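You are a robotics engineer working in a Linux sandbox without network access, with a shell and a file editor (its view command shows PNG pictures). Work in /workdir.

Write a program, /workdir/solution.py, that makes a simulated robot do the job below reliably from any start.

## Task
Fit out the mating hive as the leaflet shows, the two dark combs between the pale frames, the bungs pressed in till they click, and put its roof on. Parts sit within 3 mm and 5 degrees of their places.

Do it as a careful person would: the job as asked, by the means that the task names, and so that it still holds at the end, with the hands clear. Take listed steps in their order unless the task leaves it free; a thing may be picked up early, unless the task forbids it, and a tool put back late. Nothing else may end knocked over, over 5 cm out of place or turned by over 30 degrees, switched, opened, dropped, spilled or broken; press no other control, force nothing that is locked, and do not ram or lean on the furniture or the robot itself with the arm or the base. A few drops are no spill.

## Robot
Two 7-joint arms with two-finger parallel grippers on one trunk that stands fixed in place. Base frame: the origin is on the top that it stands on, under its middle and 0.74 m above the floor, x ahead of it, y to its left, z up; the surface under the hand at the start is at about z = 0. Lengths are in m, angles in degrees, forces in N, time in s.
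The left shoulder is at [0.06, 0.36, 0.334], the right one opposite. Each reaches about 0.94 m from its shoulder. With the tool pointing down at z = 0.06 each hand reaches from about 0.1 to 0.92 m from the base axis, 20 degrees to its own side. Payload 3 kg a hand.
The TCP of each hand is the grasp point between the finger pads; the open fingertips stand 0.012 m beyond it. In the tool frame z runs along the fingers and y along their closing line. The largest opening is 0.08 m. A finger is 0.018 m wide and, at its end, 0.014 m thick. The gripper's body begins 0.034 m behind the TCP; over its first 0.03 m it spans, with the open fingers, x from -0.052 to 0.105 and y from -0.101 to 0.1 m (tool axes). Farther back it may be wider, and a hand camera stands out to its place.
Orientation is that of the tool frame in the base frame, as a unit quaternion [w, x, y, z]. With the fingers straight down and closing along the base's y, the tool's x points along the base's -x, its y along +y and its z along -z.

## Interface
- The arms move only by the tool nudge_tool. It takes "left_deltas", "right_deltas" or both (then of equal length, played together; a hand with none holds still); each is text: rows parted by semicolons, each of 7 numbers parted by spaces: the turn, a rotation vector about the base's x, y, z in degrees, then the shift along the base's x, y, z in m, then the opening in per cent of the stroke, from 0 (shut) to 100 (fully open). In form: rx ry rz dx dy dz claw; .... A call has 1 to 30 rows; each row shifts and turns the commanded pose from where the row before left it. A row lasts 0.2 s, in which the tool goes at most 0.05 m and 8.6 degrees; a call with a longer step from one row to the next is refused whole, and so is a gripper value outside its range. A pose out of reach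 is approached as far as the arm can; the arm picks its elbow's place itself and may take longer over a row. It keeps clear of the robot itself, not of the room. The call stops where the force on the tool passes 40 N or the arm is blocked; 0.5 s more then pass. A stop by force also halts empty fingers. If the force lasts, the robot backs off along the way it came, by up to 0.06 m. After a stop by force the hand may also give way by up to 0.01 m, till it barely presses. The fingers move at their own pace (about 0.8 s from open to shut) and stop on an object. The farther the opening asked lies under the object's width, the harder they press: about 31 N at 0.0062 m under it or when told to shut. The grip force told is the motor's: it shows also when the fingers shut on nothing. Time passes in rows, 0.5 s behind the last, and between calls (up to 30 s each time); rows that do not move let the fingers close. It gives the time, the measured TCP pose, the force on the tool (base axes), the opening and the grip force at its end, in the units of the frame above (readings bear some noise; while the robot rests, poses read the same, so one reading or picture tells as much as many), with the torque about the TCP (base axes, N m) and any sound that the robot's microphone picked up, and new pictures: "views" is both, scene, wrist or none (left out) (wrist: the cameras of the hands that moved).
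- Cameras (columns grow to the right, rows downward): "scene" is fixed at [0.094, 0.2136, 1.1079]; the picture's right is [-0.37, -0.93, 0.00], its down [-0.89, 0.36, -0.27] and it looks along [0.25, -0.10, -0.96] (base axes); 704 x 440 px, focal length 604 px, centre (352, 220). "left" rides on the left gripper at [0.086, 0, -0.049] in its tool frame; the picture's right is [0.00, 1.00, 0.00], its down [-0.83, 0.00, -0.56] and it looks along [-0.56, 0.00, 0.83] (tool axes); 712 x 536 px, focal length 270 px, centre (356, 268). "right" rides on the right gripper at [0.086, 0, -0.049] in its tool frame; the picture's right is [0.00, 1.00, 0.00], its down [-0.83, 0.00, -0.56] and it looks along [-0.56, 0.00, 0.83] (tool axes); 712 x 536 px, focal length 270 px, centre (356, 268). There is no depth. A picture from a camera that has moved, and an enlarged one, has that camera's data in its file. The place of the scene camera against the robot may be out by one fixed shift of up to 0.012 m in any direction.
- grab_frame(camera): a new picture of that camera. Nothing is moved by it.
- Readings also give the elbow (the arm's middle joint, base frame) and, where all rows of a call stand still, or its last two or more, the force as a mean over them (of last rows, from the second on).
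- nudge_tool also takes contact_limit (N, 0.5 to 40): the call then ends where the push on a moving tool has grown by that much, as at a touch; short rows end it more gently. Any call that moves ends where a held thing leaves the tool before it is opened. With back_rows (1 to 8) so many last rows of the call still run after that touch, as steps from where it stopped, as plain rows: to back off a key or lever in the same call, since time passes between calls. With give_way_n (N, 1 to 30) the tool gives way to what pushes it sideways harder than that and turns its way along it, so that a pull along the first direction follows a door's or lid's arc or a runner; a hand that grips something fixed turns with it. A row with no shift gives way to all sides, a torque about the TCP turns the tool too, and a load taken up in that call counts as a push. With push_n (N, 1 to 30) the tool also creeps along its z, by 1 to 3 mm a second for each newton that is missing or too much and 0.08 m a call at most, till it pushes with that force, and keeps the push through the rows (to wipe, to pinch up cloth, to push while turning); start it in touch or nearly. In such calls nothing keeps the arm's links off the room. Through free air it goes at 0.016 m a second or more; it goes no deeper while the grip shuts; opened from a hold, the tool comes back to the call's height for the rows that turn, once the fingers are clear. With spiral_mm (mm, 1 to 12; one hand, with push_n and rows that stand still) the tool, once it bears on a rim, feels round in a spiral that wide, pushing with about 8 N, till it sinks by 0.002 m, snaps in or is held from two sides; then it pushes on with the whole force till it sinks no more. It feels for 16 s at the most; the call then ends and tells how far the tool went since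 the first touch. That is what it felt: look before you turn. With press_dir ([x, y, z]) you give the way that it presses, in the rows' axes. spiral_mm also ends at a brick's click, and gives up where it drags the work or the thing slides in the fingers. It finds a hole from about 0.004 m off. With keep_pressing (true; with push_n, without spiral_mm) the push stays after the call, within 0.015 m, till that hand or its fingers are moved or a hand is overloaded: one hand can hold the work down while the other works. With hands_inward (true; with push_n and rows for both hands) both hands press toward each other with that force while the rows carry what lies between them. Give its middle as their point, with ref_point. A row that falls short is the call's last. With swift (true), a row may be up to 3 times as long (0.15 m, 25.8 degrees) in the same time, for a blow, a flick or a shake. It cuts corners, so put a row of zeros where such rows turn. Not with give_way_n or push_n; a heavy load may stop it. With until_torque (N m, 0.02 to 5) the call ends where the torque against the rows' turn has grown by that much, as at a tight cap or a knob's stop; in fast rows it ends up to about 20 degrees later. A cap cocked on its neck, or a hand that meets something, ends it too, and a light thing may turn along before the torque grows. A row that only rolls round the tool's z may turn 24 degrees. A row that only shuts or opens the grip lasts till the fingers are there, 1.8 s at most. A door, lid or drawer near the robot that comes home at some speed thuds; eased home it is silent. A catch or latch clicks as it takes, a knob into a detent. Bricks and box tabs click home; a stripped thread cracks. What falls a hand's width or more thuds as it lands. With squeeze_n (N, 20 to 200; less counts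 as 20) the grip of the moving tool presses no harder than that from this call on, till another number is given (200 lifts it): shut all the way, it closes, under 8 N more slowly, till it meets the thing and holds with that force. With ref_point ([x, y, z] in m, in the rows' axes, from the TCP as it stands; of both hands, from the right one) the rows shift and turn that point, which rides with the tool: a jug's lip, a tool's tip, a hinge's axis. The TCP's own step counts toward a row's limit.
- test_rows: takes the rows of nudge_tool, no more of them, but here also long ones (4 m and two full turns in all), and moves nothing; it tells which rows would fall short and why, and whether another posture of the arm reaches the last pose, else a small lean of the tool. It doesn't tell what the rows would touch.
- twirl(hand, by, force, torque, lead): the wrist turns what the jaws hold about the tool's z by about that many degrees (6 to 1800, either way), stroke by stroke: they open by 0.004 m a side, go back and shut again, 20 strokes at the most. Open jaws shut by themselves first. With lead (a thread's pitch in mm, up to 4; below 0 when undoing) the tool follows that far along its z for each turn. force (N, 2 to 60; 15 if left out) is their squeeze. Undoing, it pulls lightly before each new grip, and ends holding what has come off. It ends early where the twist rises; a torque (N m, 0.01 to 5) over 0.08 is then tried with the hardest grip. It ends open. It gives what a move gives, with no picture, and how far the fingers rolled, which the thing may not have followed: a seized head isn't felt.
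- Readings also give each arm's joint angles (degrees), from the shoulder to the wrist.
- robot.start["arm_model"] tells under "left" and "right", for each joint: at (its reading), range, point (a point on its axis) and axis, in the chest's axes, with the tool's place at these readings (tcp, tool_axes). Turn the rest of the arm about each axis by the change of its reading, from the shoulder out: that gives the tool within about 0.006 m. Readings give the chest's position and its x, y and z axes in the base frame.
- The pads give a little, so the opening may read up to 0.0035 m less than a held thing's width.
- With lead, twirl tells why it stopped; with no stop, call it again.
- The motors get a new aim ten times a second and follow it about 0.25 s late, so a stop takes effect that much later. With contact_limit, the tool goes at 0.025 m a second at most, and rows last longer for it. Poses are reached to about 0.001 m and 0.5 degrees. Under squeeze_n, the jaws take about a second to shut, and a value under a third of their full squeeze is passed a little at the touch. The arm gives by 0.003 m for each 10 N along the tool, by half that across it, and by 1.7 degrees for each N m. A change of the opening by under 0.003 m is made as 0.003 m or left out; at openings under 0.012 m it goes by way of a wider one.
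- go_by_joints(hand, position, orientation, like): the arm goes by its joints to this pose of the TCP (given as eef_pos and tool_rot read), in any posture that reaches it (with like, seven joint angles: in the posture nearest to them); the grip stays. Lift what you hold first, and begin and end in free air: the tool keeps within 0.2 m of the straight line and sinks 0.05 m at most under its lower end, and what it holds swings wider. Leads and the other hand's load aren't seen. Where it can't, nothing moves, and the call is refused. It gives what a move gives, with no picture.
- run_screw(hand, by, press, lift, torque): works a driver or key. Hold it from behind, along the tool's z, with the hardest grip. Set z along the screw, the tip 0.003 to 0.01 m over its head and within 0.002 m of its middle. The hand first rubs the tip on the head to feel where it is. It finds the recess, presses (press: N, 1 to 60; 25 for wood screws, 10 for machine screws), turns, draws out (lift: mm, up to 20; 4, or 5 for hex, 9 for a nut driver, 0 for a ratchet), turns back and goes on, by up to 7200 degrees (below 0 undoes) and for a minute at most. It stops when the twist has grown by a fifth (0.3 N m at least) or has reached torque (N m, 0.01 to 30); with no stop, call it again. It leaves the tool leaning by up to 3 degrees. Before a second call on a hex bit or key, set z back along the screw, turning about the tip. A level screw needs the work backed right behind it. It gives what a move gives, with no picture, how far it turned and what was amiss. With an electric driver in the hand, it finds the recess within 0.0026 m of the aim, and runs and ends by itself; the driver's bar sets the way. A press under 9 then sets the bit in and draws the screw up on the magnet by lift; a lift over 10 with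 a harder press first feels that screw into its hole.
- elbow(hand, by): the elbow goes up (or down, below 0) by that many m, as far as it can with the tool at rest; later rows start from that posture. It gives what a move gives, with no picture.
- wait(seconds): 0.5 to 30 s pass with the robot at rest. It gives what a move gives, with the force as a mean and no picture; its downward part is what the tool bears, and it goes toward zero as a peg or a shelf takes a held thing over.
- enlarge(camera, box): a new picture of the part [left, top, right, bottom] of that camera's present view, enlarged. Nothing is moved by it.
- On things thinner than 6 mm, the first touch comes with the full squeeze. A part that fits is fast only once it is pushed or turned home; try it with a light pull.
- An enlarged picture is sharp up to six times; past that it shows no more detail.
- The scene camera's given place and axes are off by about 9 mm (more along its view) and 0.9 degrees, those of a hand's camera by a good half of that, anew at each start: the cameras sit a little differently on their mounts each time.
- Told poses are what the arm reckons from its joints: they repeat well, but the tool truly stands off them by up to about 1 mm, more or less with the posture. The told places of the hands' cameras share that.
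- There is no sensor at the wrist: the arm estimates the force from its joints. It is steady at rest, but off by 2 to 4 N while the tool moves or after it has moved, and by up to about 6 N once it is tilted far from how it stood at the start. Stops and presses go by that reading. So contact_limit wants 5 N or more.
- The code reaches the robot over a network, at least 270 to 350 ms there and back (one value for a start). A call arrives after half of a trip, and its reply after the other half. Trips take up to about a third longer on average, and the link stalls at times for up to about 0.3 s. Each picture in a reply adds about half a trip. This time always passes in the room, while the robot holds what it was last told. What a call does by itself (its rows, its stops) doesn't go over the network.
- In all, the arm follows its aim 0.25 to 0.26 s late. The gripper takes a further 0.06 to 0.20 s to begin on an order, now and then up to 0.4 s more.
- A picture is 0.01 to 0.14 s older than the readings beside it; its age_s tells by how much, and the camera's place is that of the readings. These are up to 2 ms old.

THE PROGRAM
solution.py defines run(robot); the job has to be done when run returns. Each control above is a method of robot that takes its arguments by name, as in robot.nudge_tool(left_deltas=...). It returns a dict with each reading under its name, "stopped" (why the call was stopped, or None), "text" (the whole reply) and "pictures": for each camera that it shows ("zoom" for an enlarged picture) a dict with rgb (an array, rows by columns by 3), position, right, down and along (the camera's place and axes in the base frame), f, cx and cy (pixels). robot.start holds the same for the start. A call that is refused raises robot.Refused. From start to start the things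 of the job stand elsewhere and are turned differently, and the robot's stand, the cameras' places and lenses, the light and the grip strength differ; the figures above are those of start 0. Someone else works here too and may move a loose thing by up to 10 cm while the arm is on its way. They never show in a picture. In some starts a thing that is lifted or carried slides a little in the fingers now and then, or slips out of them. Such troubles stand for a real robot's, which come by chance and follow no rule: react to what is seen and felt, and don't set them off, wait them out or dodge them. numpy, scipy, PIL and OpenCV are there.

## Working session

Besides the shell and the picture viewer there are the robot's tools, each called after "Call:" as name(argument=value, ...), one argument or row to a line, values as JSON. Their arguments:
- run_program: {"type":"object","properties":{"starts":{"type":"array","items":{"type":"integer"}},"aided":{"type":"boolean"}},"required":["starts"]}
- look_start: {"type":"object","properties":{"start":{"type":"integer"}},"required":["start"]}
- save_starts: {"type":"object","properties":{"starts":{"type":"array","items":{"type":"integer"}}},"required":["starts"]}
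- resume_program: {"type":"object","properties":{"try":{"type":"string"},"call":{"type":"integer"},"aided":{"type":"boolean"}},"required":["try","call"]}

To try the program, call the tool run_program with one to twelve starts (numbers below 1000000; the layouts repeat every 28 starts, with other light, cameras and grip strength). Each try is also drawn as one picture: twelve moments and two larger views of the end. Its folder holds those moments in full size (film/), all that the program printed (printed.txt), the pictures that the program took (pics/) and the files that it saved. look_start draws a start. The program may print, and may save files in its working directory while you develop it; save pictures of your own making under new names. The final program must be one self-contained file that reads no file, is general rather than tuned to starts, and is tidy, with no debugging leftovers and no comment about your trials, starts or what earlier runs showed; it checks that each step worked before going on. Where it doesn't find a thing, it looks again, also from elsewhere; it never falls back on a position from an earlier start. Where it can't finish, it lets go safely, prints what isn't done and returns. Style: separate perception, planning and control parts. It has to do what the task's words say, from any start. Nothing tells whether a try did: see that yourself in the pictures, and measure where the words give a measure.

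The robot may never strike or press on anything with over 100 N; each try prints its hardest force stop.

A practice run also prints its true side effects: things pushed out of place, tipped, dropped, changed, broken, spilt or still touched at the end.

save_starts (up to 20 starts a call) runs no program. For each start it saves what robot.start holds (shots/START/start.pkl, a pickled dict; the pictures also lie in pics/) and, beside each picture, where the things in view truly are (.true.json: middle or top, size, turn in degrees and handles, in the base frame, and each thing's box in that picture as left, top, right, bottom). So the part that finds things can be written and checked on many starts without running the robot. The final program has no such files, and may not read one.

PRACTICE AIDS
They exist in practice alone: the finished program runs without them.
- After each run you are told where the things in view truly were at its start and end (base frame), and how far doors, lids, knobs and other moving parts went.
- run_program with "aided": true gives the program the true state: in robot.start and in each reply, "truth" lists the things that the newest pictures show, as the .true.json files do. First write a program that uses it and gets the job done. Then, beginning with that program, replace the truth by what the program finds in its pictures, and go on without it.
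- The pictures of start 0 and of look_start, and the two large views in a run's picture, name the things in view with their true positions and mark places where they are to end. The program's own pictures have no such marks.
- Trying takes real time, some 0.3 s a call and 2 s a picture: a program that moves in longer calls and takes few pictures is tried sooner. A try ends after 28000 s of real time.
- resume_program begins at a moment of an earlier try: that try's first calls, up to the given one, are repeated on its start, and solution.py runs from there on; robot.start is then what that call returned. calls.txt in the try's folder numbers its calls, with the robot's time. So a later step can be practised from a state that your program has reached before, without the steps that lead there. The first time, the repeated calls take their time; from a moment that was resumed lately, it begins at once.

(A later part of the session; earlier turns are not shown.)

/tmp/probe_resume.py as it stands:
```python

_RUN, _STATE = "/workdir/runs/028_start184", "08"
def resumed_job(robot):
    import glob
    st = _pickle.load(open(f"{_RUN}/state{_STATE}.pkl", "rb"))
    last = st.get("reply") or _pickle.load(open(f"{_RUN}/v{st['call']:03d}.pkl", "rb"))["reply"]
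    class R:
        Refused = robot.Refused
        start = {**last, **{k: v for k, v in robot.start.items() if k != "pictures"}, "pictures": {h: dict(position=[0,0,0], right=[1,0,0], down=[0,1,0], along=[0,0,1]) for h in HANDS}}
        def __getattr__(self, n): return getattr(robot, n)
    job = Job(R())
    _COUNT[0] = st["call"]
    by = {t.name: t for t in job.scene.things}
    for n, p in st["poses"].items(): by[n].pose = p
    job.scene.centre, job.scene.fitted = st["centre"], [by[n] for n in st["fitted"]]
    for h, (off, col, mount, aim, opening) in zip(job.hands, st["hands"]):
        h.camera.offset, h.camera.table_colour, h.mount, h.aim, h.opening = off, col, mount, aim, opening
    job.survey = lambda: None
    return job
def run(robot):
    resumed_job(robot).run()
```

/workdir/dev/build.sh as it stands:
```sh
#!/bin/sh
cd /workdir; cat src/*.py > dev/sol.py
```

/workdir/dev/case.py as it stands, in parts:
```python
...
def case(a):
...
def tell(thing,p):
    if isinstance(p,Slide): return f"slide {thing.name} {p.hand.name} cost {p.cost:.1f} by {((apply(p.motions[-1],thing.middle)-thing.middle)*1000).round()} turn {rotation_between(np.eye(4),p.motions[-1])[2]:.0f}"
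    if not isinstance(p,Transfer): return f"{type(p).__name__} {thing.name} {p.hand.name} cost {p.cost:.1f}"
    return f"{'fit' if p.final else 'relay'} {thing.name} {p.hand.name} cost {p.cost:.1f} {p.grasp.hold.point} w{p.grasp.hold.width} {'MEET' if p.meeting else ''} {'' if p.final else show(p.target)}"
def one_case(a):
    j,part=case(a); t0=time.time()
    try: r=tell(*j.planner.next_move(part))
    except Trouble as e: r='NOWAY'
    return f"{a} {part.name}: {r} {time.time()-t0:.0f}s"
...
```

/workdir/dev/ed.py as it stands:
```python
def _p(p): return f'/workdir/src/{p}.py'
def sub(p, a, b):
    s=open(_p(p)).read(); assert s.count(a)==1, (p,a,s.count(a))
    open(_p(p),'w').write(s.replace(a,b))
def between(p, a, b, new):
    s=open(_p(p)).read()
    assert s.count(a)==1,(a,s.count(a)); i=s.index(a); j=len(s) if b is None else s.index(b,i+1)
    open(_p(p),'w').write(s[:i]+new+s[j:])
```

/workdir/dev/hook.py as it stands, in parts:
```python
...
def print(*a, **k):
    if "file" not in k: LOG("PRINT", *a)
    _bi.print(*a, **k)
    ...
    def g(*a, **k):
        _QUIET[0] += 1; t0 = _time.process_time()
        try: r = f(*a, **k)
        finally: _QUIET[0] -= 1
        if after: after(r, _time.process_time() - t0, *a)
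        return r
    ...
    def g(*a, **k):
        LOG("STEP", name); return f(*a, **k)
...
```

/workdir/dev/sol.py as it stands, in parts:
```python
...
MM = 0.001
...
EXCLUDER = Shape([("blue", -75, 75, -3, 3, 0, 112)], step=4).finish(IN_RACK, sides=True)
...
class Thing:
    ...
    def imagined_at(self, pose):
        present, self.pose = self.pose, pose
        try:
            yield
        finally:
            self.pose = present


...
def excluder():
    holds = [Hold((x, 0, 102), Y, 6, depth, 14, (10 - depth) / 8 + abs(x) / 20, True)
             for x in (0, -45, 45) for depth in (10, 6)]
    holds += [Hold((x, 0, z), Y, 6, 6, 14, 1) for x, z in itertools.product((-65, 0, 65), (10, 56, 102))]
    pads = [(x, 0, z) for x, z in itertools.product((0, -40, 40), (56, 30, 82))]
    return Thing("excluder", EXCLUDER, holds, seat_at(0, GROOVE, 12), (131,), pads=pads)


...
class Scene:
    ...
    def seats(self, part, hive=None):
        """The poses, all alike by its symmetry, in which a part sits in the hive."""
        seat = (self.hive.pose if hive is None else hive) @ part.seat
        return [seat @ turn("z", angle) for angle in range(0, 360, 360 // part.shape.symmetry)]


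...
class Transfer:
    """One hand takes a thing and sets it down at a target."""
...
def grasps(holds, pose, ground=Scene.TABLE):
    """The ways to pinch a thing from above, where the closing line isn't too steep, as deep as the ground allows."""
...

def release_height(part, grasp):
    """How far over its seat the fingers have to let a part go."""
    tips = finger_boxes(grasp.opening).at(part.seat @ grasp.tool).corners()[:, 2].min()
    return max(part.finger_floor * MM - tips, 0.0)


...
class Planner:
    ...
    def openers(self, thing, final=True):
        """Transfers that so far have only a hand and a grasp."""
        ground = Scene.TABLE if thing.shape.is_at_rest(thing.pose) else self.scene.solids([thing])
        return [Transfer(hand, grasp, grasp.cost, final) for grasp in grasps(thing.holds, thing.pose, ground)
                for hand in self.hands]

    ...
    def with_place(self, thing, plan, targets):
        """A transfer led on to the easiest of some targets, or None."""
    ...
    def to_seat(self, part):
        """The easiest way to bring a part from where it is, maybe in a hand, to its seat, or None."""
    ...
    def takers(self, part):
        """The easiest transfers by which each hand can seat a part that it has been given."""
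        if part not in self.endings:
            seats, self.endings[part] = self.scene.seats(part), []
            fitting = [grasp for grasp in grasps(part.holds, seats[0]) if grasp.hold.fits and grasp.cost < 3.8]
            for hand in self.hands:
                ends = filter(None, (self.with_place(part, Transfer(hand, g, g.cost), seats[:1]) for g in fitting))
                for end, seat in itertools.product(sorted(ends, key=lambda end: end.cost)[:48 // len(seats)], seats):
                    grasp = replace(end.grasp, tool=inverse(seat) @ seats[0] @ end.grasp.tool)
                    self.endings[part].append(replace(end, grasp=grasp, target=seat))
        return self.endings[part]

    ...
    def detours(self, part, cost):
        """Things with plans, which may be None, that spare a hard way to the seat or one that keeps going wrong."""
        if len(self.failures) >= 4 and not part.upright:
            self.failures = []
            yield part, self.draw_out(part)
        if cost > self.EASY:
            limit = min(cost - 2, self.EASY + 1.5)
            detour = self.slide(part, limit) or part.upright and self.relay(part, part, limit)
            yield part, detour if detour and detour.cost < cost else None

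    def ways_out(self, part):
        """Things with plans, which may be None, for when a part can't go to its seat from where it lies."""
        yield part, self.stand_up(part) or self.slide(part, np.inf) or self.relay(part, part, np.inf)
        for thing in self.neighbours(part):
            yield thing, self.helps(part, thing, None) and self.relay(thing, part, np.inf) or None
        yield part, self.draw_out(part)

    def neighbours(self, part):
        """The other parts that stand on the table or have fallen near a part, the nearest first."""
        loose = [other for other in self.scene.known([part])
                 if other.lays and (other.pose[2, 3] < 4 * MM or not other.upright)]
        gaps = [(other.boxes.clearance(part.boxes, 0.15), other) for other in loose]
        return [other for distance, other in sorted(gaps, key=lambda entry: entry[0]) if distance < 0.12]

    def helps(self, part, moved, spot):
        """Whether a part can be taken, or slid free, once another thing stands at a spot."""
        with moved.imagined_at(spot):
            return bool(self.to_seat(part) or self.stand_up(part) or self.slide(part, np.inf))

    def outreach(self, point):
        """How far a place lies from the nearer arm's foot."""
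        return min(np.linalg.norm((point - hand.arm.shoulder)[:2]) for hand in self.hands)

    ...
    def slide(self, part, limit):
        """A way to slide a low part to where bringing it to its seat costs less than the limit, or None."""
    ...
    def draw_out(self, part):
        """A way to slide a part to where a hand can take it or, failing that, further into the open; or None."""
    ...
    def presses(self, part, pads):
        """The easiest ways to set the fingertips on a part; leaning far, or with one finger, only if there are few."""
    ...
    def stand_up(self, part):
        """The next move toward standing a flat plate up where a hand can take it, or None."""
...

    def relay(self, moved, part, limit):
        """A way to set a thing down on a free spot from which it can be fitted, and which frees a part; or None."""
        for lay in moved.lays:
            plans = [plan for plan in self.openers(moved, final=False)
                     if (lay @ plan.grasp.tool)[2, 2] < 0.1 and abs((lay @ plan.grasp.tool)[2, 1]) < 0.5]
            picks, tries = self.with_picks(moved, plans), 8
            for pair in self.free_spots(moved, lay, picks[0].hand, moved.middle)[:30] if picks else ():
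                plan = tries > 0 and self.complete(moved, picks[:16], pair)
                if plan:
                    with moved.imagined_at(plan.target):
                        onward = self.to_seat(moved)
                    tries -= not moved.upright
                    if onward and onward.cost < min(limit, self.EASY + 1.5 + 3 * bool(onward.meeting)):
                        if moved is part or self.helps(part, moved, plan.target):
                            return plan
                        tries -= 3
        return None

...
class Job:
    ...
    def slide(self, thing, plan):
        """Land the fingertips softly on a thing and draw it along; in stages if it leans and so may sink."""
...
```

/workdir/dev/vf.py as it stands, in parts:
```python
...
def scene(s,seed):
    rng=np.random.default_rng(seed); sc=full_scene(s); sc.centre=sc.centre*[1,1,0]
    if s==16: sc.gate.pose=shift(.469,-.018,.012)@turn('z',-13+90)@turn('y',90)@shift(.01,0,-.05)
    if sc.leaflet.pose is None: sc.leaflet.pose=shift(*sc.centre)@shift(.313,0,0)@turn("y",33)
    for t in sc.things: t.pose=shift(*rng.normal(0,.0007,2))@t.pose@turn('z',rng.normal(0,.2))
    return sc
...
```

```bash
cd /workdir; cat > /tmp/e2.py <<'EOF'
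from ed import *
sub('b_things', '''             for x in (0, -45, 45) for depth in (10, 6)]''', '''             for x in (0, -20, 20, -45, 45) for depth in (10, 6)]''')
sub('f_planner', '''def release_height(part, grasp):''', '''def blindness(thing, grasp, hand):
    """A cost for holding the excluder so that the camera sees only its upper edge, and so no turn in the fingers."""
    return 3.0 * (thing.shape is EXCLUDER and abs((grasp.tool @ hand.mount)[0, 3]) < thing.shape.extent[1][0] + 7 * MM)


def release_height(part, grasp):''')
sub('f_planner', '''        return [Transfer(hand, grasp, grasp.cost, final) for grasp in grasps(thing.holds, thing.pose, ground)
                for hand in self.hands]''', '''        return [Transfer(hand, grasp, grasp.cost + blindness(thing, grasp, hand), final)
                for grasp in grasps(thing.holds, thing.pose, ground) for hand in self.hands]''')
sub('f_planner', '''                ends = filter(None, (self.with_place(part, Transfer(hand, g, g.cost), seats[:1]) for g in fitting))
''', '''                plans = [Transfer(hand, grasp, grasp.cost + blindness(part, grasp, hand)) for grasp in fitting]
                ends = filter(None, (self.with_place(part, plan, seats[:1]) for plan in plans))
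''')
sub('f_planner', '''part.upright and self.relay(part, part, limit)''', '''part.upright and self.relay(part, limit)''')
between('f_planner', '''        yield part, self.stand_up(part) or self.slide(part, np.inf) or self.relay(part, part, np.inf)''', '''    def neighbours(''', '''        yield part, self.stand_up(part) or self.slide(part, np.inf) or self.relay(part, np.inf)
        yield from self.clearings(part, lambda: self.to_seat(part) or self.stand_up(part) or self.slide(part, np.inf))
        yield part, self.draw_out(part)
        yield from self.clearings(part, lambda: self.draw_out(part))

    def clearings(self, part, way):
        """A part's neighbours, with plans to set them aside if that opens a way for the part."""
        for thing in self.neighbours(part):
            def helps(spot):
                with thing.imagined_at(spot):
                    return bool(way())

            yield thing, self.relay(thing, np.inf, helps) if helps(None) else None

''')
between('f_planner', '''    def helps(self, part, moved, spot):''', '''    def outreach(''', '')
sub('f_planner', '''    def relay(self, moved, part, limit):
        """A way to set a thing down on a free spot from which it can be fitted, and which frees a part; or None."""''', '''    def relay(self, moved, limit, helps=None):
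        """A way to set a thing down on a free spot that helps, and from which fitting it costs under a limit; or None."""''')
sub('f_planner', '''                        if moved is part or self.helps(part, moved, plan.target):''', '''                        if helps is None or helps(plan.target):''')
EOF
dev/py /tmp/e2.py; sh dev/build.sh; grep -E "LIES|PLAN|PRINT" runs/034_start220/log.txt | tail -14 | cut -c1-120; ls runs/034_start220/state_*; cat dev/resume.sh; cat dev/mk.sh
```

```text
PLAN slide excluder left cost 1.0 d=[21.58 20.73  2.1 ] r=[0. 0. 0.] 6.7s
LIES excluder #128 mid [ 332. -244.   75.] up [-0.3   0.24  0.92]
PLAN slide excluder left cost 1.3 d=[20.58 21.8   1.02] r=[0. 0. 0.] 7.2s
PRINT excluder: the excluder is not where it was
LIES excluder #144 mid [ 342. -242.   74.] up [-0.29  0.21  0.94]
PLAN slide excluder left cost 1.3 d=[20.28 22.07  1.27] r=[0. 0. 0.] 6.5s
LIES excluder #171 mid [ 337. -266.   46.] up [-0.    0.69  0.72]
PRINT excluder: there is no way to take the excluder to its seat
LIES excluder #179 mid [ 338. -266.   46.] up [-0.    0.7   0.72]
PRINT excluder: there is no way to take the excluder to its seat
LIES excluder #187 mid [ 338. -266.   46.] up [-0.   -0.69  0.72]
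PRINT excluder: there is no way to take the excluder to its seat
PRINT Stopped: the excluder could not be fitted.
PRINT Not done: excluder, feeder, first comb, second comb, first pale frame, second pale frame, crown board, first bung,
runs/034_start220/state_0022.pkl
runs/034_start220/state_0066.pkl
runs/034_start220/state_0093.pkl
runs/034_start220/state_0111.pkl
runs/034_start220/state_0128.pkl
runs/034_start220/state_0144.pkl
runs/034_start220/state_0171.pkl
runs/034_start220/state_0179.pkl
runs/034_start220/state_0187.pkl
#!/bin/sh
# usage: resume.sh RUN NN [extra.py] -> solution.py that goes on from state NN of a run; prints the call to resume from
cd /workdir
cat > /tmp/probe_resume.py <<EOP

_RUN, _STATE = "/workdir/runs/$1", "$2"
def resumed_job(robot):
    import glob
    st = _pickle.load(open(f"{_RUN}/state{_STATE}.pkl", "rb"))
    last = st.get("reply") or _pickle.load(open(f"{_RUN}/v{st['call']:03d}.pkl", "rb"))["reply"]
    class R:
        Refused = robot.Refused
        start = {**last, **{k: v for k, v in robot.start.items() if k != "pictures"}, "pictures": {h: dict(position=[0,0,0], right=[1,0,0], down=[0,1,0], along=[0,0,1]) for h in HANDS}}
        def __getattr__(self, n): return getattr(robot, n)
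    job = Job(R())
    _COUNT[0] = st["call"]
    by = {t.name: t for t in job.scene.things}
    for n, p in st["poses"].items(): by[n].pose = p
    job.scene.centre, job.scene.fitted = st["centre"], [by[n] for n in st["fitted"]]
    for h, (off, col, mount, aim, opening) in zip(job.hands, st["hands"]):
        h.camera.offset, h.camera.table_colour, h.mount, h.aim, h.opening = off, col, mount, aim, opening
    job.survey = lambda: None
    return job
def run(robot):
    resumed_job(robot).run()
EOP
cat /tmp/probe_resume.py $3 > /tmp/probe_all.py
sh dev/mk.sh /tmp/probe_all.py
python3 -c "import pickle;print('call',pickle.load(open('runs/$1/state$2.pkl','rb'))['call'])"
#!/bin/sh
# usage: mk.sh [probe.py]  -> solution.py with the development hook
cd /workdir; cat src/*.py > dev/sol.py; cat src/*.py dev/hook.py $1 > solution.py; python3 -m py_compile solution.py
```

```bash
cd /workdir; cat > /tmp/c1.py <<'EOF'
from case import *
import cProfile,pstats
j,part=case('034/220:171'); t0=time.time()
P=j.planner
print([t.name for t in P.neighbours(part)])
print('presses',len(P.presses(part,part.pads)), time.time()-t0)
with j.scene.crown.imagined_at(None):
    r=P.draw_out(part); print(r and tell(part,r), time.time()-t0)
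print(one_case('034/220:171'))
EOF
timeout 550 dev/py /tmp/c1.py
```

```text
['crown board', 'roof']
presses 12 1.054748296737671
slide excluder right cost 12.5 by [-38. -65.   0.] turn 0 2.434164047241211
034/220:171 excluder: relay crown board right cost 6.5 (0, 0, 16) w14  [ 320. -663.    0.] up [0. 0. 1.] 12s
```

```bash
cd /workdir; cat > /tmp/x_exc.py <<'EOF'
def run(robot):
    job = resumed_job(robot); job.scene.parts = job.scene.parts[:2]; job.run()
EOF
sh dev/resume.sh 034_start220 _0171 /tmp/x_exc.py; sed -n 169,173p runs/034_start220/calls.txt | cut -c1-140
```

```text
call 171
169 412.9 s grab_frame
170 418.1 s go_by_joints
171 418.5 s grab_frame
172 435.8 s go_by_joints
173 436.1 s grab_frame
```

Call:
resume_program(
  try="034_start220",
  call=171,
)

```text
start 220: the program ran to its end; ended at 1506 s after 336 calls; force stops 0; side effects: none; picture: runs/035_start220/film.png
truly, at the start (base frame, m): foundation frame middle [0.495, 0.303, 0.058], turned -90.0 degrees; comb frame middle [0.495, 0.223, 0.058], turned -90.0 degrees; comb frame middle [0.495, 0.183, 0.058], turned -90.0 degrees; foundation frame middle [0.495, 0.263, 0.058], turned -90.0 degrees; queen excluder middle [0.496, 0.143, 0.064], turned -90.0 degrees; entrance gate middle [0.163, 0.114, 0.004], turned 40.0 degrees; syrup feeder middle [0.514, -0.078, 0.053], turned -136.0 degrees; crown board middle [0.312, -0.426, 0.013], turned -92.0 degrees; hive roof middle [0.521, -0.327, 0.032], turned 92.0 degrees; cork bung middle [0.314, 0.225, 0.012], turned -73.0 degrees; cork bung middle [0.28, 0.286, 0.012], turned 163.0 degrees; leaflet middle [0.734, -0.1, 0.133], turned -90.0 degrees; frame rack middle [0.495, 0.203, 0.014], turned -90.0 degrees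; mating hive middle [0.308, -0.1, 0.069], turned -90.0 degrees
truly, at the end (base frame, m): foundation frame middle [0.495, 0.303, 0.058], turned -90.0 degrees; comb frame middle [0.495, 0.223, 0.058], turned -90.0 degrees; comb frame middle [0.495, 0.183, 0.058], turned -90.0 degrees; foundation frame middle [0.495, 0.263, 0.058], turned -90.0 degrees; queen excluder middle [0.33, -0.347, 0.003], turned 94.0 degrees; entrance gate middle [0.233, -0.084, 0.062], turned -91.0 degrees; syrup feeder middle [0.514, -0.078, 0.053], turned -136.0 degrees; crown board middle [0.319, -0.663, 0.013], turned 0.0 degrees; hive roof middle [0.568, -0.326, 0.032], turned 92.0 degrees; cork bung middle [0.314, 0.225, 0.012], turned -73.0 degrees; cork bung middle [0.28, 0.286, 0.012], turned 163.0 degrees; frame rack middle [0.495, 0.203, 0.014], turned -90.0 degrees
excluder: the leaflet is not where it was
Stopped: the excluder could not be fitted.
Not done: excluder.
```

```bash
cd /workdir; grep -vE "grab_frame|go_by|^    fit" runs/035_start220/log.txt | cut -c1-175 | sed -n '12,120p'
```

```text
STEP set_down
#184 t=454.1 nudge r n=1  p=[ 319.3 -662.9  275.9] F=[ 0.  -1.1 -1.4] M=[-0.04  0.09 -0.19] w=13.5  
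#185 t=464.5 nudge r n=25 {'contact_limit': 6.0} p=[ 319.9 -663.1   35.8] F=[ 0.1 -1.6 -1.2] M=[-0.17  0.12 -0.24] w=13.5  
#186 t=466.9 nudge r n=10 {'contact_limit': 6.0} p=[ 319.6 -662.9   32. ] F=[ 0.2 -0.1  0.9] M=[-0.17  0.22 -0.32] w=13.5 stopped in row 8 (right hand): TOUCH 
#187 t=468.3 nudge r n=1  p=[ 319.6 -662.9   32. ] F=[ 0.2 -0.3  0.7] M=[-0.09  0.11 -0.24] w=37.4  
#188 t=469.9 nudge r n=4  p=[ 320.2 -663.    61.9] F=[ 0.5 -1.6  1. ] M=[ 0.09  0.24 -0.59] w=37.4  
#189 t=472.2 nudge r n=7  p=[ 319.4 -662.8  270. ] F=[ 0.5 -2.1 -0.1] M=[ 0.08  0.21 -0.5 ] w=37.4  
LIES excluder #190 mid [ 337. -266.   46.] up [-0.    0.69  0.72]
PLAN slide excluder right cost 12.5 d=[ 35.68  47.61 -45.66] r=[0. 0. 0.] 9.7s
STEP slide
#191 t=483.8 nudge r n=1  p=[ 319.6 -662.8  269.7] F=[ 0.5 -1.8  0. ] M=[ 0.1   0.19 -0.48] w=59.5  
#194 t=490.3 nudge r n=3  p=[ 377.4 -247.   136.9] F=[-0.1 -1.3  0.5] M=[ 0.1   0.03 -0.14] w=59.5  
#196 t=492.6 nudge r n=1  p=[ 377.3 -247.   136.8] F=[ 0.1 -1.4  0. ] M=[ 0.04  0.09 -0.12] w=0.0  
#197 t=495.5 nudge r n=10 {'contact_limit': 6.0} p=[ 377.8 -250.    98.6] F=[ 0.1 -1.6  1. ] M=[-0.05  0.08 -0.13] w=0.0  
#198 t=502.3 nudge r n=30 {'contact_limit': 5.0} p=[ 377.6 -249.3   77.9] F=[-0.9 -0.8  0.5] M=[ 0.08 -0.16 -0.04] w=0.0  
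#199 t=508.8 nudge r n=28 {'contact_limit': 5.0} p=[ 377.3 -249.8   58.3] F=[-1.1 -1.7  0.6] M=[ 0.05  0.   -0.18] w=0.0  
#200 t=510.2 nudge r n=3  p=[ 376.6 -249.7   77.7] F=[-0.5 -2.3 -1.2] M=[ 0.22 -0.11  0.03] w=0.0  
#201 t=511.5 nudge r n=2  p=[ 377.5 -249.9  127.7] F=[-0.6 -2.2 -0.8] M=[ 0.1   0.03 -0.32] w=0.0  
#202 t=512.7 nudge r n=2  p=[ 377.8 -249.8  138.6] F=[-0.6 -1.6  0.2] M=[ 0.17  0.1  -0.02] w=0.0  
#203 t=514.1 nudge r n=3  p=[ 377.3 -250.   213.9] F=[-0.4 -1.5 -1. ] M=[ 0.13  0.09 -0.14] w=0.0  
#204 t=515.8 nudge r n=1  p=[ 377.4 -249.9  213.6] F=[-0.7 -1.4 -1. ] M=[ 0.06  0.02 -0.14] w=79.6  
  best EXCLUDER sup=0.00 col=0.00 n=0 [0. 0. 0.] [0. 0. 0.] 0.5s
STEP look_round
  best EXCLUDER sup=0.00 col=0.00 n=0 [0. 0. 0.] [0. 0. 0.] 1.7s
  free EXCLUDER sup=0.99 col=0.65 n=543 [ 336.1 -231.3    2.3] [89.5  -0.25 -0.91] mid [ 335.22 -287.25    2.79] 5.9s
LIES excluder #213 mid [ 335. -287.    4.] up [0.   1.   0.01]
PLAN slide excluder left cost 8.9 d=[-67.61   0.35  -5.69] r=[0.   0.84 0.01] 12.2s
STEP slide
#214 t=559.4 nudge l n=1  p=[380.3 360.2 413.8] F=[-1.1 -0.6  0.1] M=[ 0.03 -0.09 -0.11] w=59.9  
#219 t=572.4 nudge l n=3  p=[ 379.1 -322.    63.3] F=[-1.   0.1 -1.4] M=[-0.07 -0.14  0.15] w=59.9  
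#221 t=574.7 nudge l n=1  p=[ 379.2 -322.    63.6] F=[-0.9  0.1 -1.2] M=[-0.06 -0.14  0.15] w=0.0  
#222 t=577.6 nudge l n=10 {'contact_limit': 6.0} p=[ 379.4 -322.7   24.8] F=[-1.7 -0.4 -0.4] M=[ 0.09 -0.1   0.06] w=0.0  
#223 t=581.4 nudge l n=18 {'contact_limit': 5.0} p=[ 379.5 -322.9   18.5] F=[-1.7  0.  -0.6] M=[ 0.06 -0.15  0.1 ] w=0.0 stopped in row 15 (left hand): TOUCH 
#224 t=587.0 nudge l n=24 {'contact_limit': 22.0} p=[ 312.6 -314.5   19.2] F=[-1.4  0.  -1.4] M=[-0.08 -0.19  0.01] w=0.0  
#225 t=588.4 nudge l n=3  p=[ 311.9 -315.3   39.6] F=[-0.6 -0.1 -2.4] M=[ 0.02  0.01 -0.13] w=0.0  
#226 t=589.6 nudge l n=2  p=[ 312.9 -315.3   89.3] F=[-1.1  0.5 -1.5] M=[ 0.02 -0.05  0.  ] w=0.0  
#227 t=591.2 nudge l n=4  p=[ 312.1 -315.2  119.6] F=[-1.9  0.1 -2. ] M=[-0.02 -0.1  -0.15] w=0.0  
#228 t=592.2 nudge l n=1  p=[ 312.  -315.   139.3] F=[-1.2  0.2 -0.9] M=[-0.12 -0.11 -0.06] w=0.0  
#229 t=593.8 nudge l n=1  p=[ 311.9 -315.2  139.2] F=[-1.2  0.1 -0.6] M=[-0.12 -0.09 -0.05] w=79.6  
LIES excluder #230 mid [ 267. -283.    3.] up [0. 1. 0.]
PLAN tip excluder left at hive depth 0.112 cost 7.5 9.3s
STEP tip_up
#231 t=605.0 nudge l n=1  p=[ 311.8 -315.2  139.1] F=[-1.2  0.2 -0.7] M=[-0.12 -0.1  -0.09] w=59.7  
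#235 t=613.1 nudge l n=3  p=[ 268.5 -357.    58.1] F=[-0.3  0.6 -0.4] M=[-0.1   0.03  0.04] w=59.7  
#237 t=615.4 nudge l n=1  p=[ 268.1 -356.3   58.1] F=[-1.   0.6 -1.3] M=[-0.12 -0.05 -0.02] w=0.0  
#238 t=618.2 nudge l n=10 {'contact_limit': 6.0} p=[ 268.8 -356.9   19.4] F=[-1.5 -0.8 -0.4] M=[ 0.02 -0.07  0.01] w=0.0  
#239 t=621.7 nudge l n=18 {'contact_limit': 5.0} p=[ 268.3 -356.3   12.4] F=[-3.1 -0.4 -0.1] M=[ 0.17 -0.21  0.04] w=0.0 stopped in row 13 (left hand): TOUCH 
#240 t=622.8 nudge l n=1  p=[ 268.2 -356.5   13.5] F=[-2.8 -0.9 -1.5] M=[ 0.19 -0.23 -0.03] w=0.0  
#241 t=627.5 nudge l n=19 {'contact_limit': 5.0} p=[ 267.9 -341.7   14.2] F=[-2.3 -1.5 -1.6] M=[ 0.15 -0.28  0.04] w=0.0 stopped in row 19 (left hand): TOUCH 
#242 t=634.3 nudge l n=30  p=[ 267.8 -312.3   88.7] F=[-2.3  0.  -1.1] M=[-0.07 -0.29 -0.04] w=0.0  
#243 t=639.0 nudge l n=19  p=[ 268.2 -231.   122.6] F=[-1.1 -0.1 -1.4] M=[-0.06 -0.16  0.03] w=0.0  
#244 t=640.3 nudge l n=3  p=[ 268.4 -230.2  143. ] F=[-1.1 -0.2 -1.8] M=[-0.06 -0.11 -0.19] w=0.0  
#245 t=641.6 nudge l n=2  p=[ 268.4 -230.6  193.3] F=[-0.9 -0.3 -2.2] M=[-0.1  -0.19 -0.02] w=0.0  
#246 t=643.2 nudge l n=1  p=[ 267.9 -230.8  193.2] F=[-0.7 -0.4 -1.7] M=[-0.1  -0.05  0.05] w=79.4  
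STEP look_round
  best EXCLUDER sup=0.50 col=0.40 n=439 [ 267.1 -260.4    8. ] [  0.03  -0.06 102.54] 2.0s
  free EXCLUDER sup=0.99 col=0.66 n=584 [ 267.4 -331.7    3.3] [-89.97  -0.29  -0.39] mid [ 267.78 -275.71    3.31] 6.5s
LIES excluder #256 mid [ 268. -276.    3.] up [ 0.01 -1.    0.  ]
PLAN tip excluder left at hive depth 0.112 cost 7.4 12.1s
STEP tip_up
#257 t=694.4 nudge l n=1  p=[379.8 360.4 413.9] F=[-2.1  0.1 -1. ] M=[ 0.05 -0.31  0.  ] w=60.4  
#262 t=708.4 nudge l n=3  p=[ 267.1 -350.6   59. ] F=[-1.4 -1.3 -0.6] M=[-0.01 -0.07 -0.05] w=60.4  
#264 t=710.6 nudge l n=1  p=[ 267.5 -350.1   58.1] F=[-0.8 -1.  -0.5] M=[-0.03 -0.03 -0.03] w=0.0  
#265 t=713.4 nudge l n=10 {'contact_limit': 6.0} p=[ 266.7 -349.7   19.2] F=[-1.1  0.1  0. ] M=[-0.16  0.01  0.04] w=0.0  
#266 t=716.6 nudge l n=18 {'contact_limit': 5.0} p=[ 266.7 -349.9   12.4] F=[-1.7 -0.6  0.6] M=[-0.02 -0.09  0.16] w=0.0 stopped in row 12 (left hand): TOUCH 
#267 t=717.7 nudge l n=1  p=[ 266.7 -349.7   13.6] F=[-1.7 -0.8  0.1] M=[ 0.   -0.14  0.05] w=0.0  
#268 t=722.1 nudge l n=18 {'contact_limit': 5.0} p=[ 265.7 -333.9   14. ] F=[-1.6 -4.3 -1.9] M=[-0.11 -0.1  -0.01] w=0.0  
#269 t=729.0 nudge l n=30  p=[ 266.4 -301.8   88.5] F=[-1.6  0.  -0.2] M=[-0.08 -0.16  0.06] w=0.0  
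#270 t=733.6 nudge l n=19  p=[ 266.  -221.8  122.8] F=[-3.6 -3.3 -1.6] M=[ 0.05 -0.43  0.01] w=0.0  
#271 t=735.0 nudge l n=3  p=[ 266.5 -220.4  142.5] F=[-1.7 -0.5 -1.6] M=[ 0.03 -0.17 -0.1 ] w=0.0  
#272 t=736.2 nudge l n=2  p=[ 266.1 -219.9  193. ] F=[-1.6  0.1 -2. ] M=[-0.05 -0.17  0.02] w=0.0  
#273 t=738.0 nudge l n=1  p=[ 266.1 -220.1  192.8] F=[-1.8  0.  -1.8] M=[-0.03 -0.18  0.02] w=80.0  
STEP look_round
  best EXCLUDER sup=0.60 col=0.34 n=461 [ 270.5 -251.5    7.9] [  0.02  -0.05 102.32] 1.7s
  free EXCLUDER sup=0.99 col=0.66 n=608 [ 266.8 -323.7    3.1] [ 90.01   0.39 178.95] mid [ 267.82 -267.69    3.1 ] 5.8s
LIES excluder #283 mid [ 268. -268.    4.] up [-0.01  1.   -0.  ]
PLAN slide excluder left cost 12.6 d=[-93.62  -0.65 -61.41] r=[-0.02  2.7  -0.  ] 14.7s
STEP slide
#284 t=791.4 nudge l n=1  p=[380.2 360.2 414. ] F=[-0.2  0.7  0. ] M=[-0.17 -0.09 -0.01] w=60.0  
#289 t=805.3 nudge l n=3  p=[ 267.2 -302.2   63. ] F=[-2.1  0.4 -0.3] M=[-0.06 -0.23  0.12] w=60.0  
#291 t=807.5 nudge l n=1  p=[ 267.1 -302.1   63.4] F=[-1.9  0.5 -0.3] M=[-0.05 -0.22  0.14] w=0.0  
#292 t=810.5 nudge l n=10 {'contact_limit': 6.0} p=[ 266.5 -302.1   24.5] F=[-2.3  0.6 -1.5] M=[-0.1  -0.25  0.16] w=0.0  
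#293 t=813.9 nudge l n=30 {'contact_limit': 5.0} p=[ 266.5 -302.9   18.6] F=[-1.7  0.8  0.3] M=[-0.05 -0.1   0.17] w=0.0 stopped in row 13 (left hand): TOUCH 
#294 t=816.7 nudge l n=10 {'contact_limit': 22.0} p=[ 279.6 -310.6   19.2] F=[-1.6  0.5 -1.3] M=[-0.28 -0.1   0.06] w=0.0  
#295 t=819.0 nudge l n=30 {'contact_limit': 5.0} p=[ 279.5 -311.7   18.7] F=[-2.1  0.5 -1. ] M=[-0.16 -0.11  0.01] w=0.0 stopped in row 7 (left hand): TOUCH 
#296 t=821.8 nudge l n=10 {'contact_limit': 22.0} p=[ 292.1 -319.7   19.1] F=[-2.1 -0.6 -0.9] M=[-0.02 -0.04  0.02] w=0.0  
#297 t=824.0 nudge l n=30 {'contact_limit': 5.0} p=[ 292.4 -320.9   18.6] F=[-2.1 -0.3 -0.1] M=[-0.03 -0.05  0.03] w=0.0 stopped in row 7 (left hand): TOUCH 
#298 t=827.0 nudge l n=10 {'contact_limit': 22.0} p=[ 305.4 -328.7   19.3] F=[-1.5  0.9 -1.2] M=[-0.23 -0.11  0.03] w=0.0  
#299 t=829.1 nudge l n=30 {'contact_limit': 5.0} p=[ 305.5 -329.4   18.5] F=[-1.7  0.2 -0.8] M=[-0.11 -0.1   0.05] w=0.0 stopped in row 7 (left hand): TOUCH 
#300 t=832.0 nudge l n=10 {'contact_limit': 22.0} p=[ 317.9 -337.6   19.1] F=[-3.5  0.5 -1.3] M=[-0.11 -0.22  0.04] w=0.0  
#301 t=834.2 nudge l n=30 {'contact_limit': 5.0} p=[ 318.5 -338.4   18.6] F=[-3.8  0.6 -0.5] M=[-0.02 -0.28  0.06] w=0.0 stopped in row 7 (left hand): TOUCH 
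#302 t=837.0 nudge l n=10 {'contact_limit': 22.0} p=[ 329.7 -345.9   18.8] F=[-3.2  0.2 -0.9] M=[-0.05 -0.25 -0.02] w=0.0  
#303 t=839.3 nudge l n=30 {'contact_limit': 5.0} p=[ 330.8 -346.7   18.6] F=[-2.9 -0.4  0.5] M=[-0.06 -0.22  0.02] w=0.0 stopped in row 7 (left hand): TOUCH 
#304 t=842.1 nudge l n=10 {'contact_limit': 22.0} p=[ 343.2 -355.2   19.1] F=[-2.3 -0.4 -0.2] M=[ 0.02 -0.26 -0.05] w=0.0  
#305 t=844.6 nudge l n=30 {'contact_limit': 5.0} p=[ 343.4 -355.2   18.5] F=[-2.5  0.3  0.5] M=[-0.02 -0.33  0.04] w=0.0 stopped in row 8 (left hand): TOUCH 
#306 t=847.5 nudge l n=10 {'contact_limit': 22.0} p=[ 355.1 -363.    19. ] F=[-2.1  0.  -1.7] M=[-0.33 -0.21 -0.02] w=0.0  
#307 t=849.8 nudge l n=30 {'contact_limit': 5.0} p=[ 355.4 -364.    18.4] F=[-2.5  0.3 -1.1] M=[-0.33 -0.25  0.04] w=0.0 stopped in row 7 (left hand): TOUCH 
#308 t=852.0 nudge l n=7 {'contact_limit': 22.0} p=[ 356.5 -365.3   19.3] F=[-2.2  0.2 -1.5] M=[-0.22 -0.2   0.05] w=0.0  
#309 t=853.4 nudge l n=3  p=[ 357.7 -365.6   39.8] F=[-1.4 -0.4 -1.4] M=[-0.02 -0.09 -0.08] w=0.0  
#310 t=854.8 nudge l n=2  p=[ 357.1 -365.4   90.2] F=[-1.4 -0.6 -1.5] M=[ 0.03 -0.13 -0.12] w=0.0  
#311 t=856.4 nudge l n=4  p=[ 357.2 -364.9  119. ] F=[-1.3  0.3 -0.6] M=[ 0.   -0.12 -0.09] w=0.0  
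#312 t=857.4 nudge l n=1  p=[ 357.  -364.7  138.1] F=[-1.5 -0.1 -0.3] M=[-0.05 -0.22  0.01] w=0.0  
#313 t=859.0 nudge l n=1  p=[ 356.9 -365.   138.4] F=[-1.6  0.   0. ] M=[-0.05 -0.23  0.01] w=79.6  
LIES excluder #314 mid [ 355. -329.    4.] up [ 0.01  1.   -0.01]
PLAN tip excluder left at roof depth 0.150 cost 5.7 11.6s
STEP tip_up
#315 t=872.7 nudge l n=1  p=[ 356.9 -365.1  138.5] F=[-1.6 -0.1  0.3] M=[-0.04 -0.23  0.02] w=59.7  
#319 t=879.8 nudge l n=3  p=[ 261.8 -331.8   57.2] F=[-2.6 -0.1  0. ] M=[-0.06 -0.15 -0.05] w=59.7  
#321 t=882.0 nudge l n=1  p=[ 261.8 -331.9   57.2] F=[-2.4 -0.2 -0.4] M=[ 0.   -0.17 -0.02] w=0.0  
```

View /workdir/runs/035_start220/film.png

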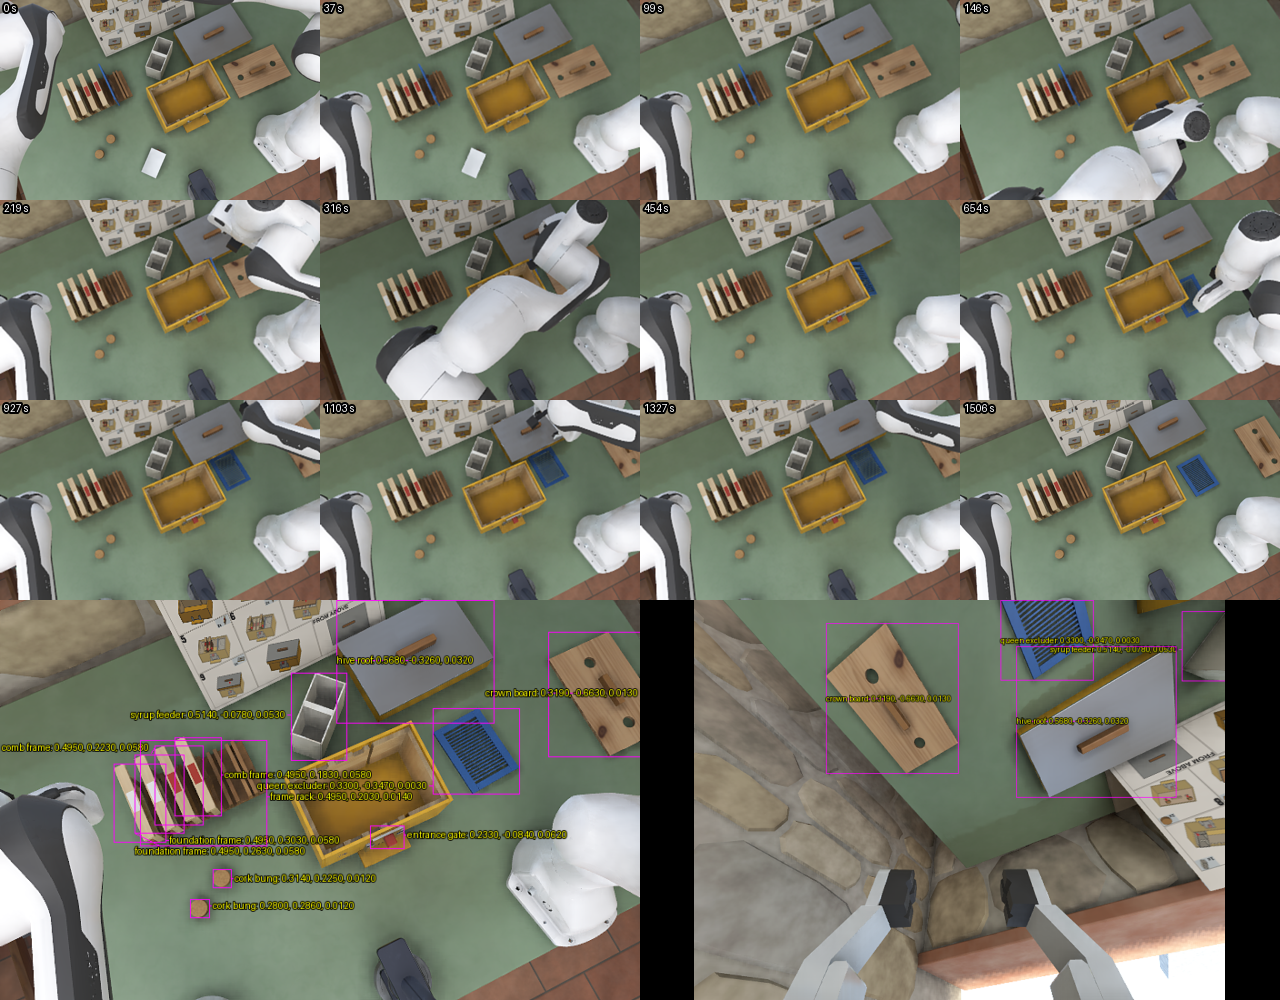

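```bash
cd /workdir; cat /tmp/p1.py | head -70; cat dev/inject.py | head -60
```

```text
def run(robot):
    job = Job(robot); job.survey(); sc, pl, ex = job.scene, job.planner, job.scene.excluder
    picks = pl.with_picks(ex, [p for p in pl.openers(ex, final=False) if p.grasp.hold.fits and p.grasp.cost < 0.1])
    flat = shift(z=0.003) @ turn("x", 90)
    for pair in pl.free_spots(ex, flat, picks[0].hand, np.array([0.5, 0, 0]))[:40]:
        ups = [p @ shift(y=-0.003) @ turn("x", -90) @ shift(y=-0.003) for p in pair]
        ups = [raised(u, -u[2, 3]) for u in ups]
        plan = pl.complete(ex, picks[:8], ups)
        if plan: break
    job.take(ex, plan); hand = plan.hand
    job.approach(hand, plan.place)
    goal = plan.target @ hand.grasp.tool
    hand.move(raised(goal, 0.01)); hand.feel([raised(goal, -0.002)], step=MM)
    hand.let_go(0.012)
    way = -plan.target[:3, 1]
    hand.move(shift(*0.03 * way) @ hand.aim, 0.01); hand.move(raised(hand.aim, 0.12)); hand.stroke = None
    ex.lost_at, ex.pose = plan.target[:3, 3] + 0.056 * way, None
    job.look_for_missing()
    LOG("flat at", _show(ex.pose))
    for k in range(3):
        picks = pl.with_picks(ex, pl.openers(ex, final=False))
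        LOG(len(picks), "picks")
        plan = picks[min(2 * k, len(picks) - 1)]; hand = plan.hand
        hand.set_opening(plan.grasp.opening); job.approach(hand, plan.pick)
        near, contact = job.close_in(hand, ex, plan.pick)
        hand.feel([hand.trimmed(near), hand.trimmed(contact)])
        job.look(hand)
        if k == 1:
            for w in (66, 63, 60, 57): hand.set_opening(w * MM)
        hand.set_opening(0.0); hand.play([hand.aim] * 5); job.look(hand)
        if hand.width > 0.02:
            for dz in (0.01, 0.03, 0.06):
                hand.move(raised(hand.aim, dz), 0.008); job.look(hand)
            hand.move(raised(hand.aim, -0.098), 0.008)
        hand.set_opening(0.08); job.withdraw(hand)
        ex.lose(); job.look_for_missing()

# ---- practice only: lets chosen parts fall once while they are carried, and goes on past parts that fail
_DROP = {}
def _arm_drops(robot, names):
    rng = np.random.default_rng(int(robot.start["pictures"]["left"]["rgb"].sum()) % 99991 if "left" in robot.start.get("pictures", {}) else 1)
    for n in names: _DROP[n] = rng.uniform(0.04, 0.16) if rng.random() < 0.5 else rng.uniform(0.16, 0.45)
    if "gate" in _DROP and rng.random() < 0.4: _DROP["gate"] += 0.4
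    LOG("DROPS", {k: round(v, 2) for k, v in _DROP.items()})
_play, _go = Hand.play, Hand.go
def _drop(hand):
    thing = hand.load; del _DROP[thing.name]
    LOG("INJECT drop", thing.name)
    hand.load = None
    hand.opening = min(hand.grasp.hold.width * MM + 5 * MM, 0.08); _play(hand, [hand.aim] * 4)
    hand.opening = 0.0; _play(hand, [hand.aim])
    hand.load = thing
    if hand.holds_on: LOG("INJECT still held")
    hand.check_load()
def _play2(self, poses, **k):
    name = self.load.name if self.load else None
    if name in _DROP and not k:
        d = np.cumsum(np.linalg.norm(np.diff([p[:3, 3] for p in [self.aim] + poses], axis=0), axis=1))
        if d[-1] > _DROP[name]:
            i = int(np.searchsorted(d, _DROP[name])) + 1
            _play(self, poses[:i]); _drop(self)
            return _play(self, poses[i:])
        _DROP[name] -= d[-1]
    return _play(self, poses, **k)
def _go2(self, posture, tool=None):
    name = self.load.name if self.load else None
    if name in _DROP:
        d = gap(self.tool, self.arm.tool(posture))[0]
        if d > _DROP[name]:
            _go(self, self.joints + (posture - self.joints) * max(_DROP[name] / d, 0.1)); _drop(self)
        else: _DROP[name] -= d
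    return _go(self, posture, tool)
Hand.play, Hand.go = _play2, _go2
_step = Job.do_step
def _lenient(self, part):
    try: _step(self, part)
    except Trouble as e:
        print("FAILED", e, "at", None if part.pose is None else _show(part.pose))
        self.stand_clear()
        if part.shape is CROWN: self.scene.parts[:] = [p for p in self.scene.parts if p.shape is not BUNG]
        if part.pose is None: self.scene.things.remove(part)
Job.do_step = _lenient
def run(robot):
    job = Job(robot)
    _arm_drops(robot, [p.name for p in job.scene.parts])
    job.run()
```

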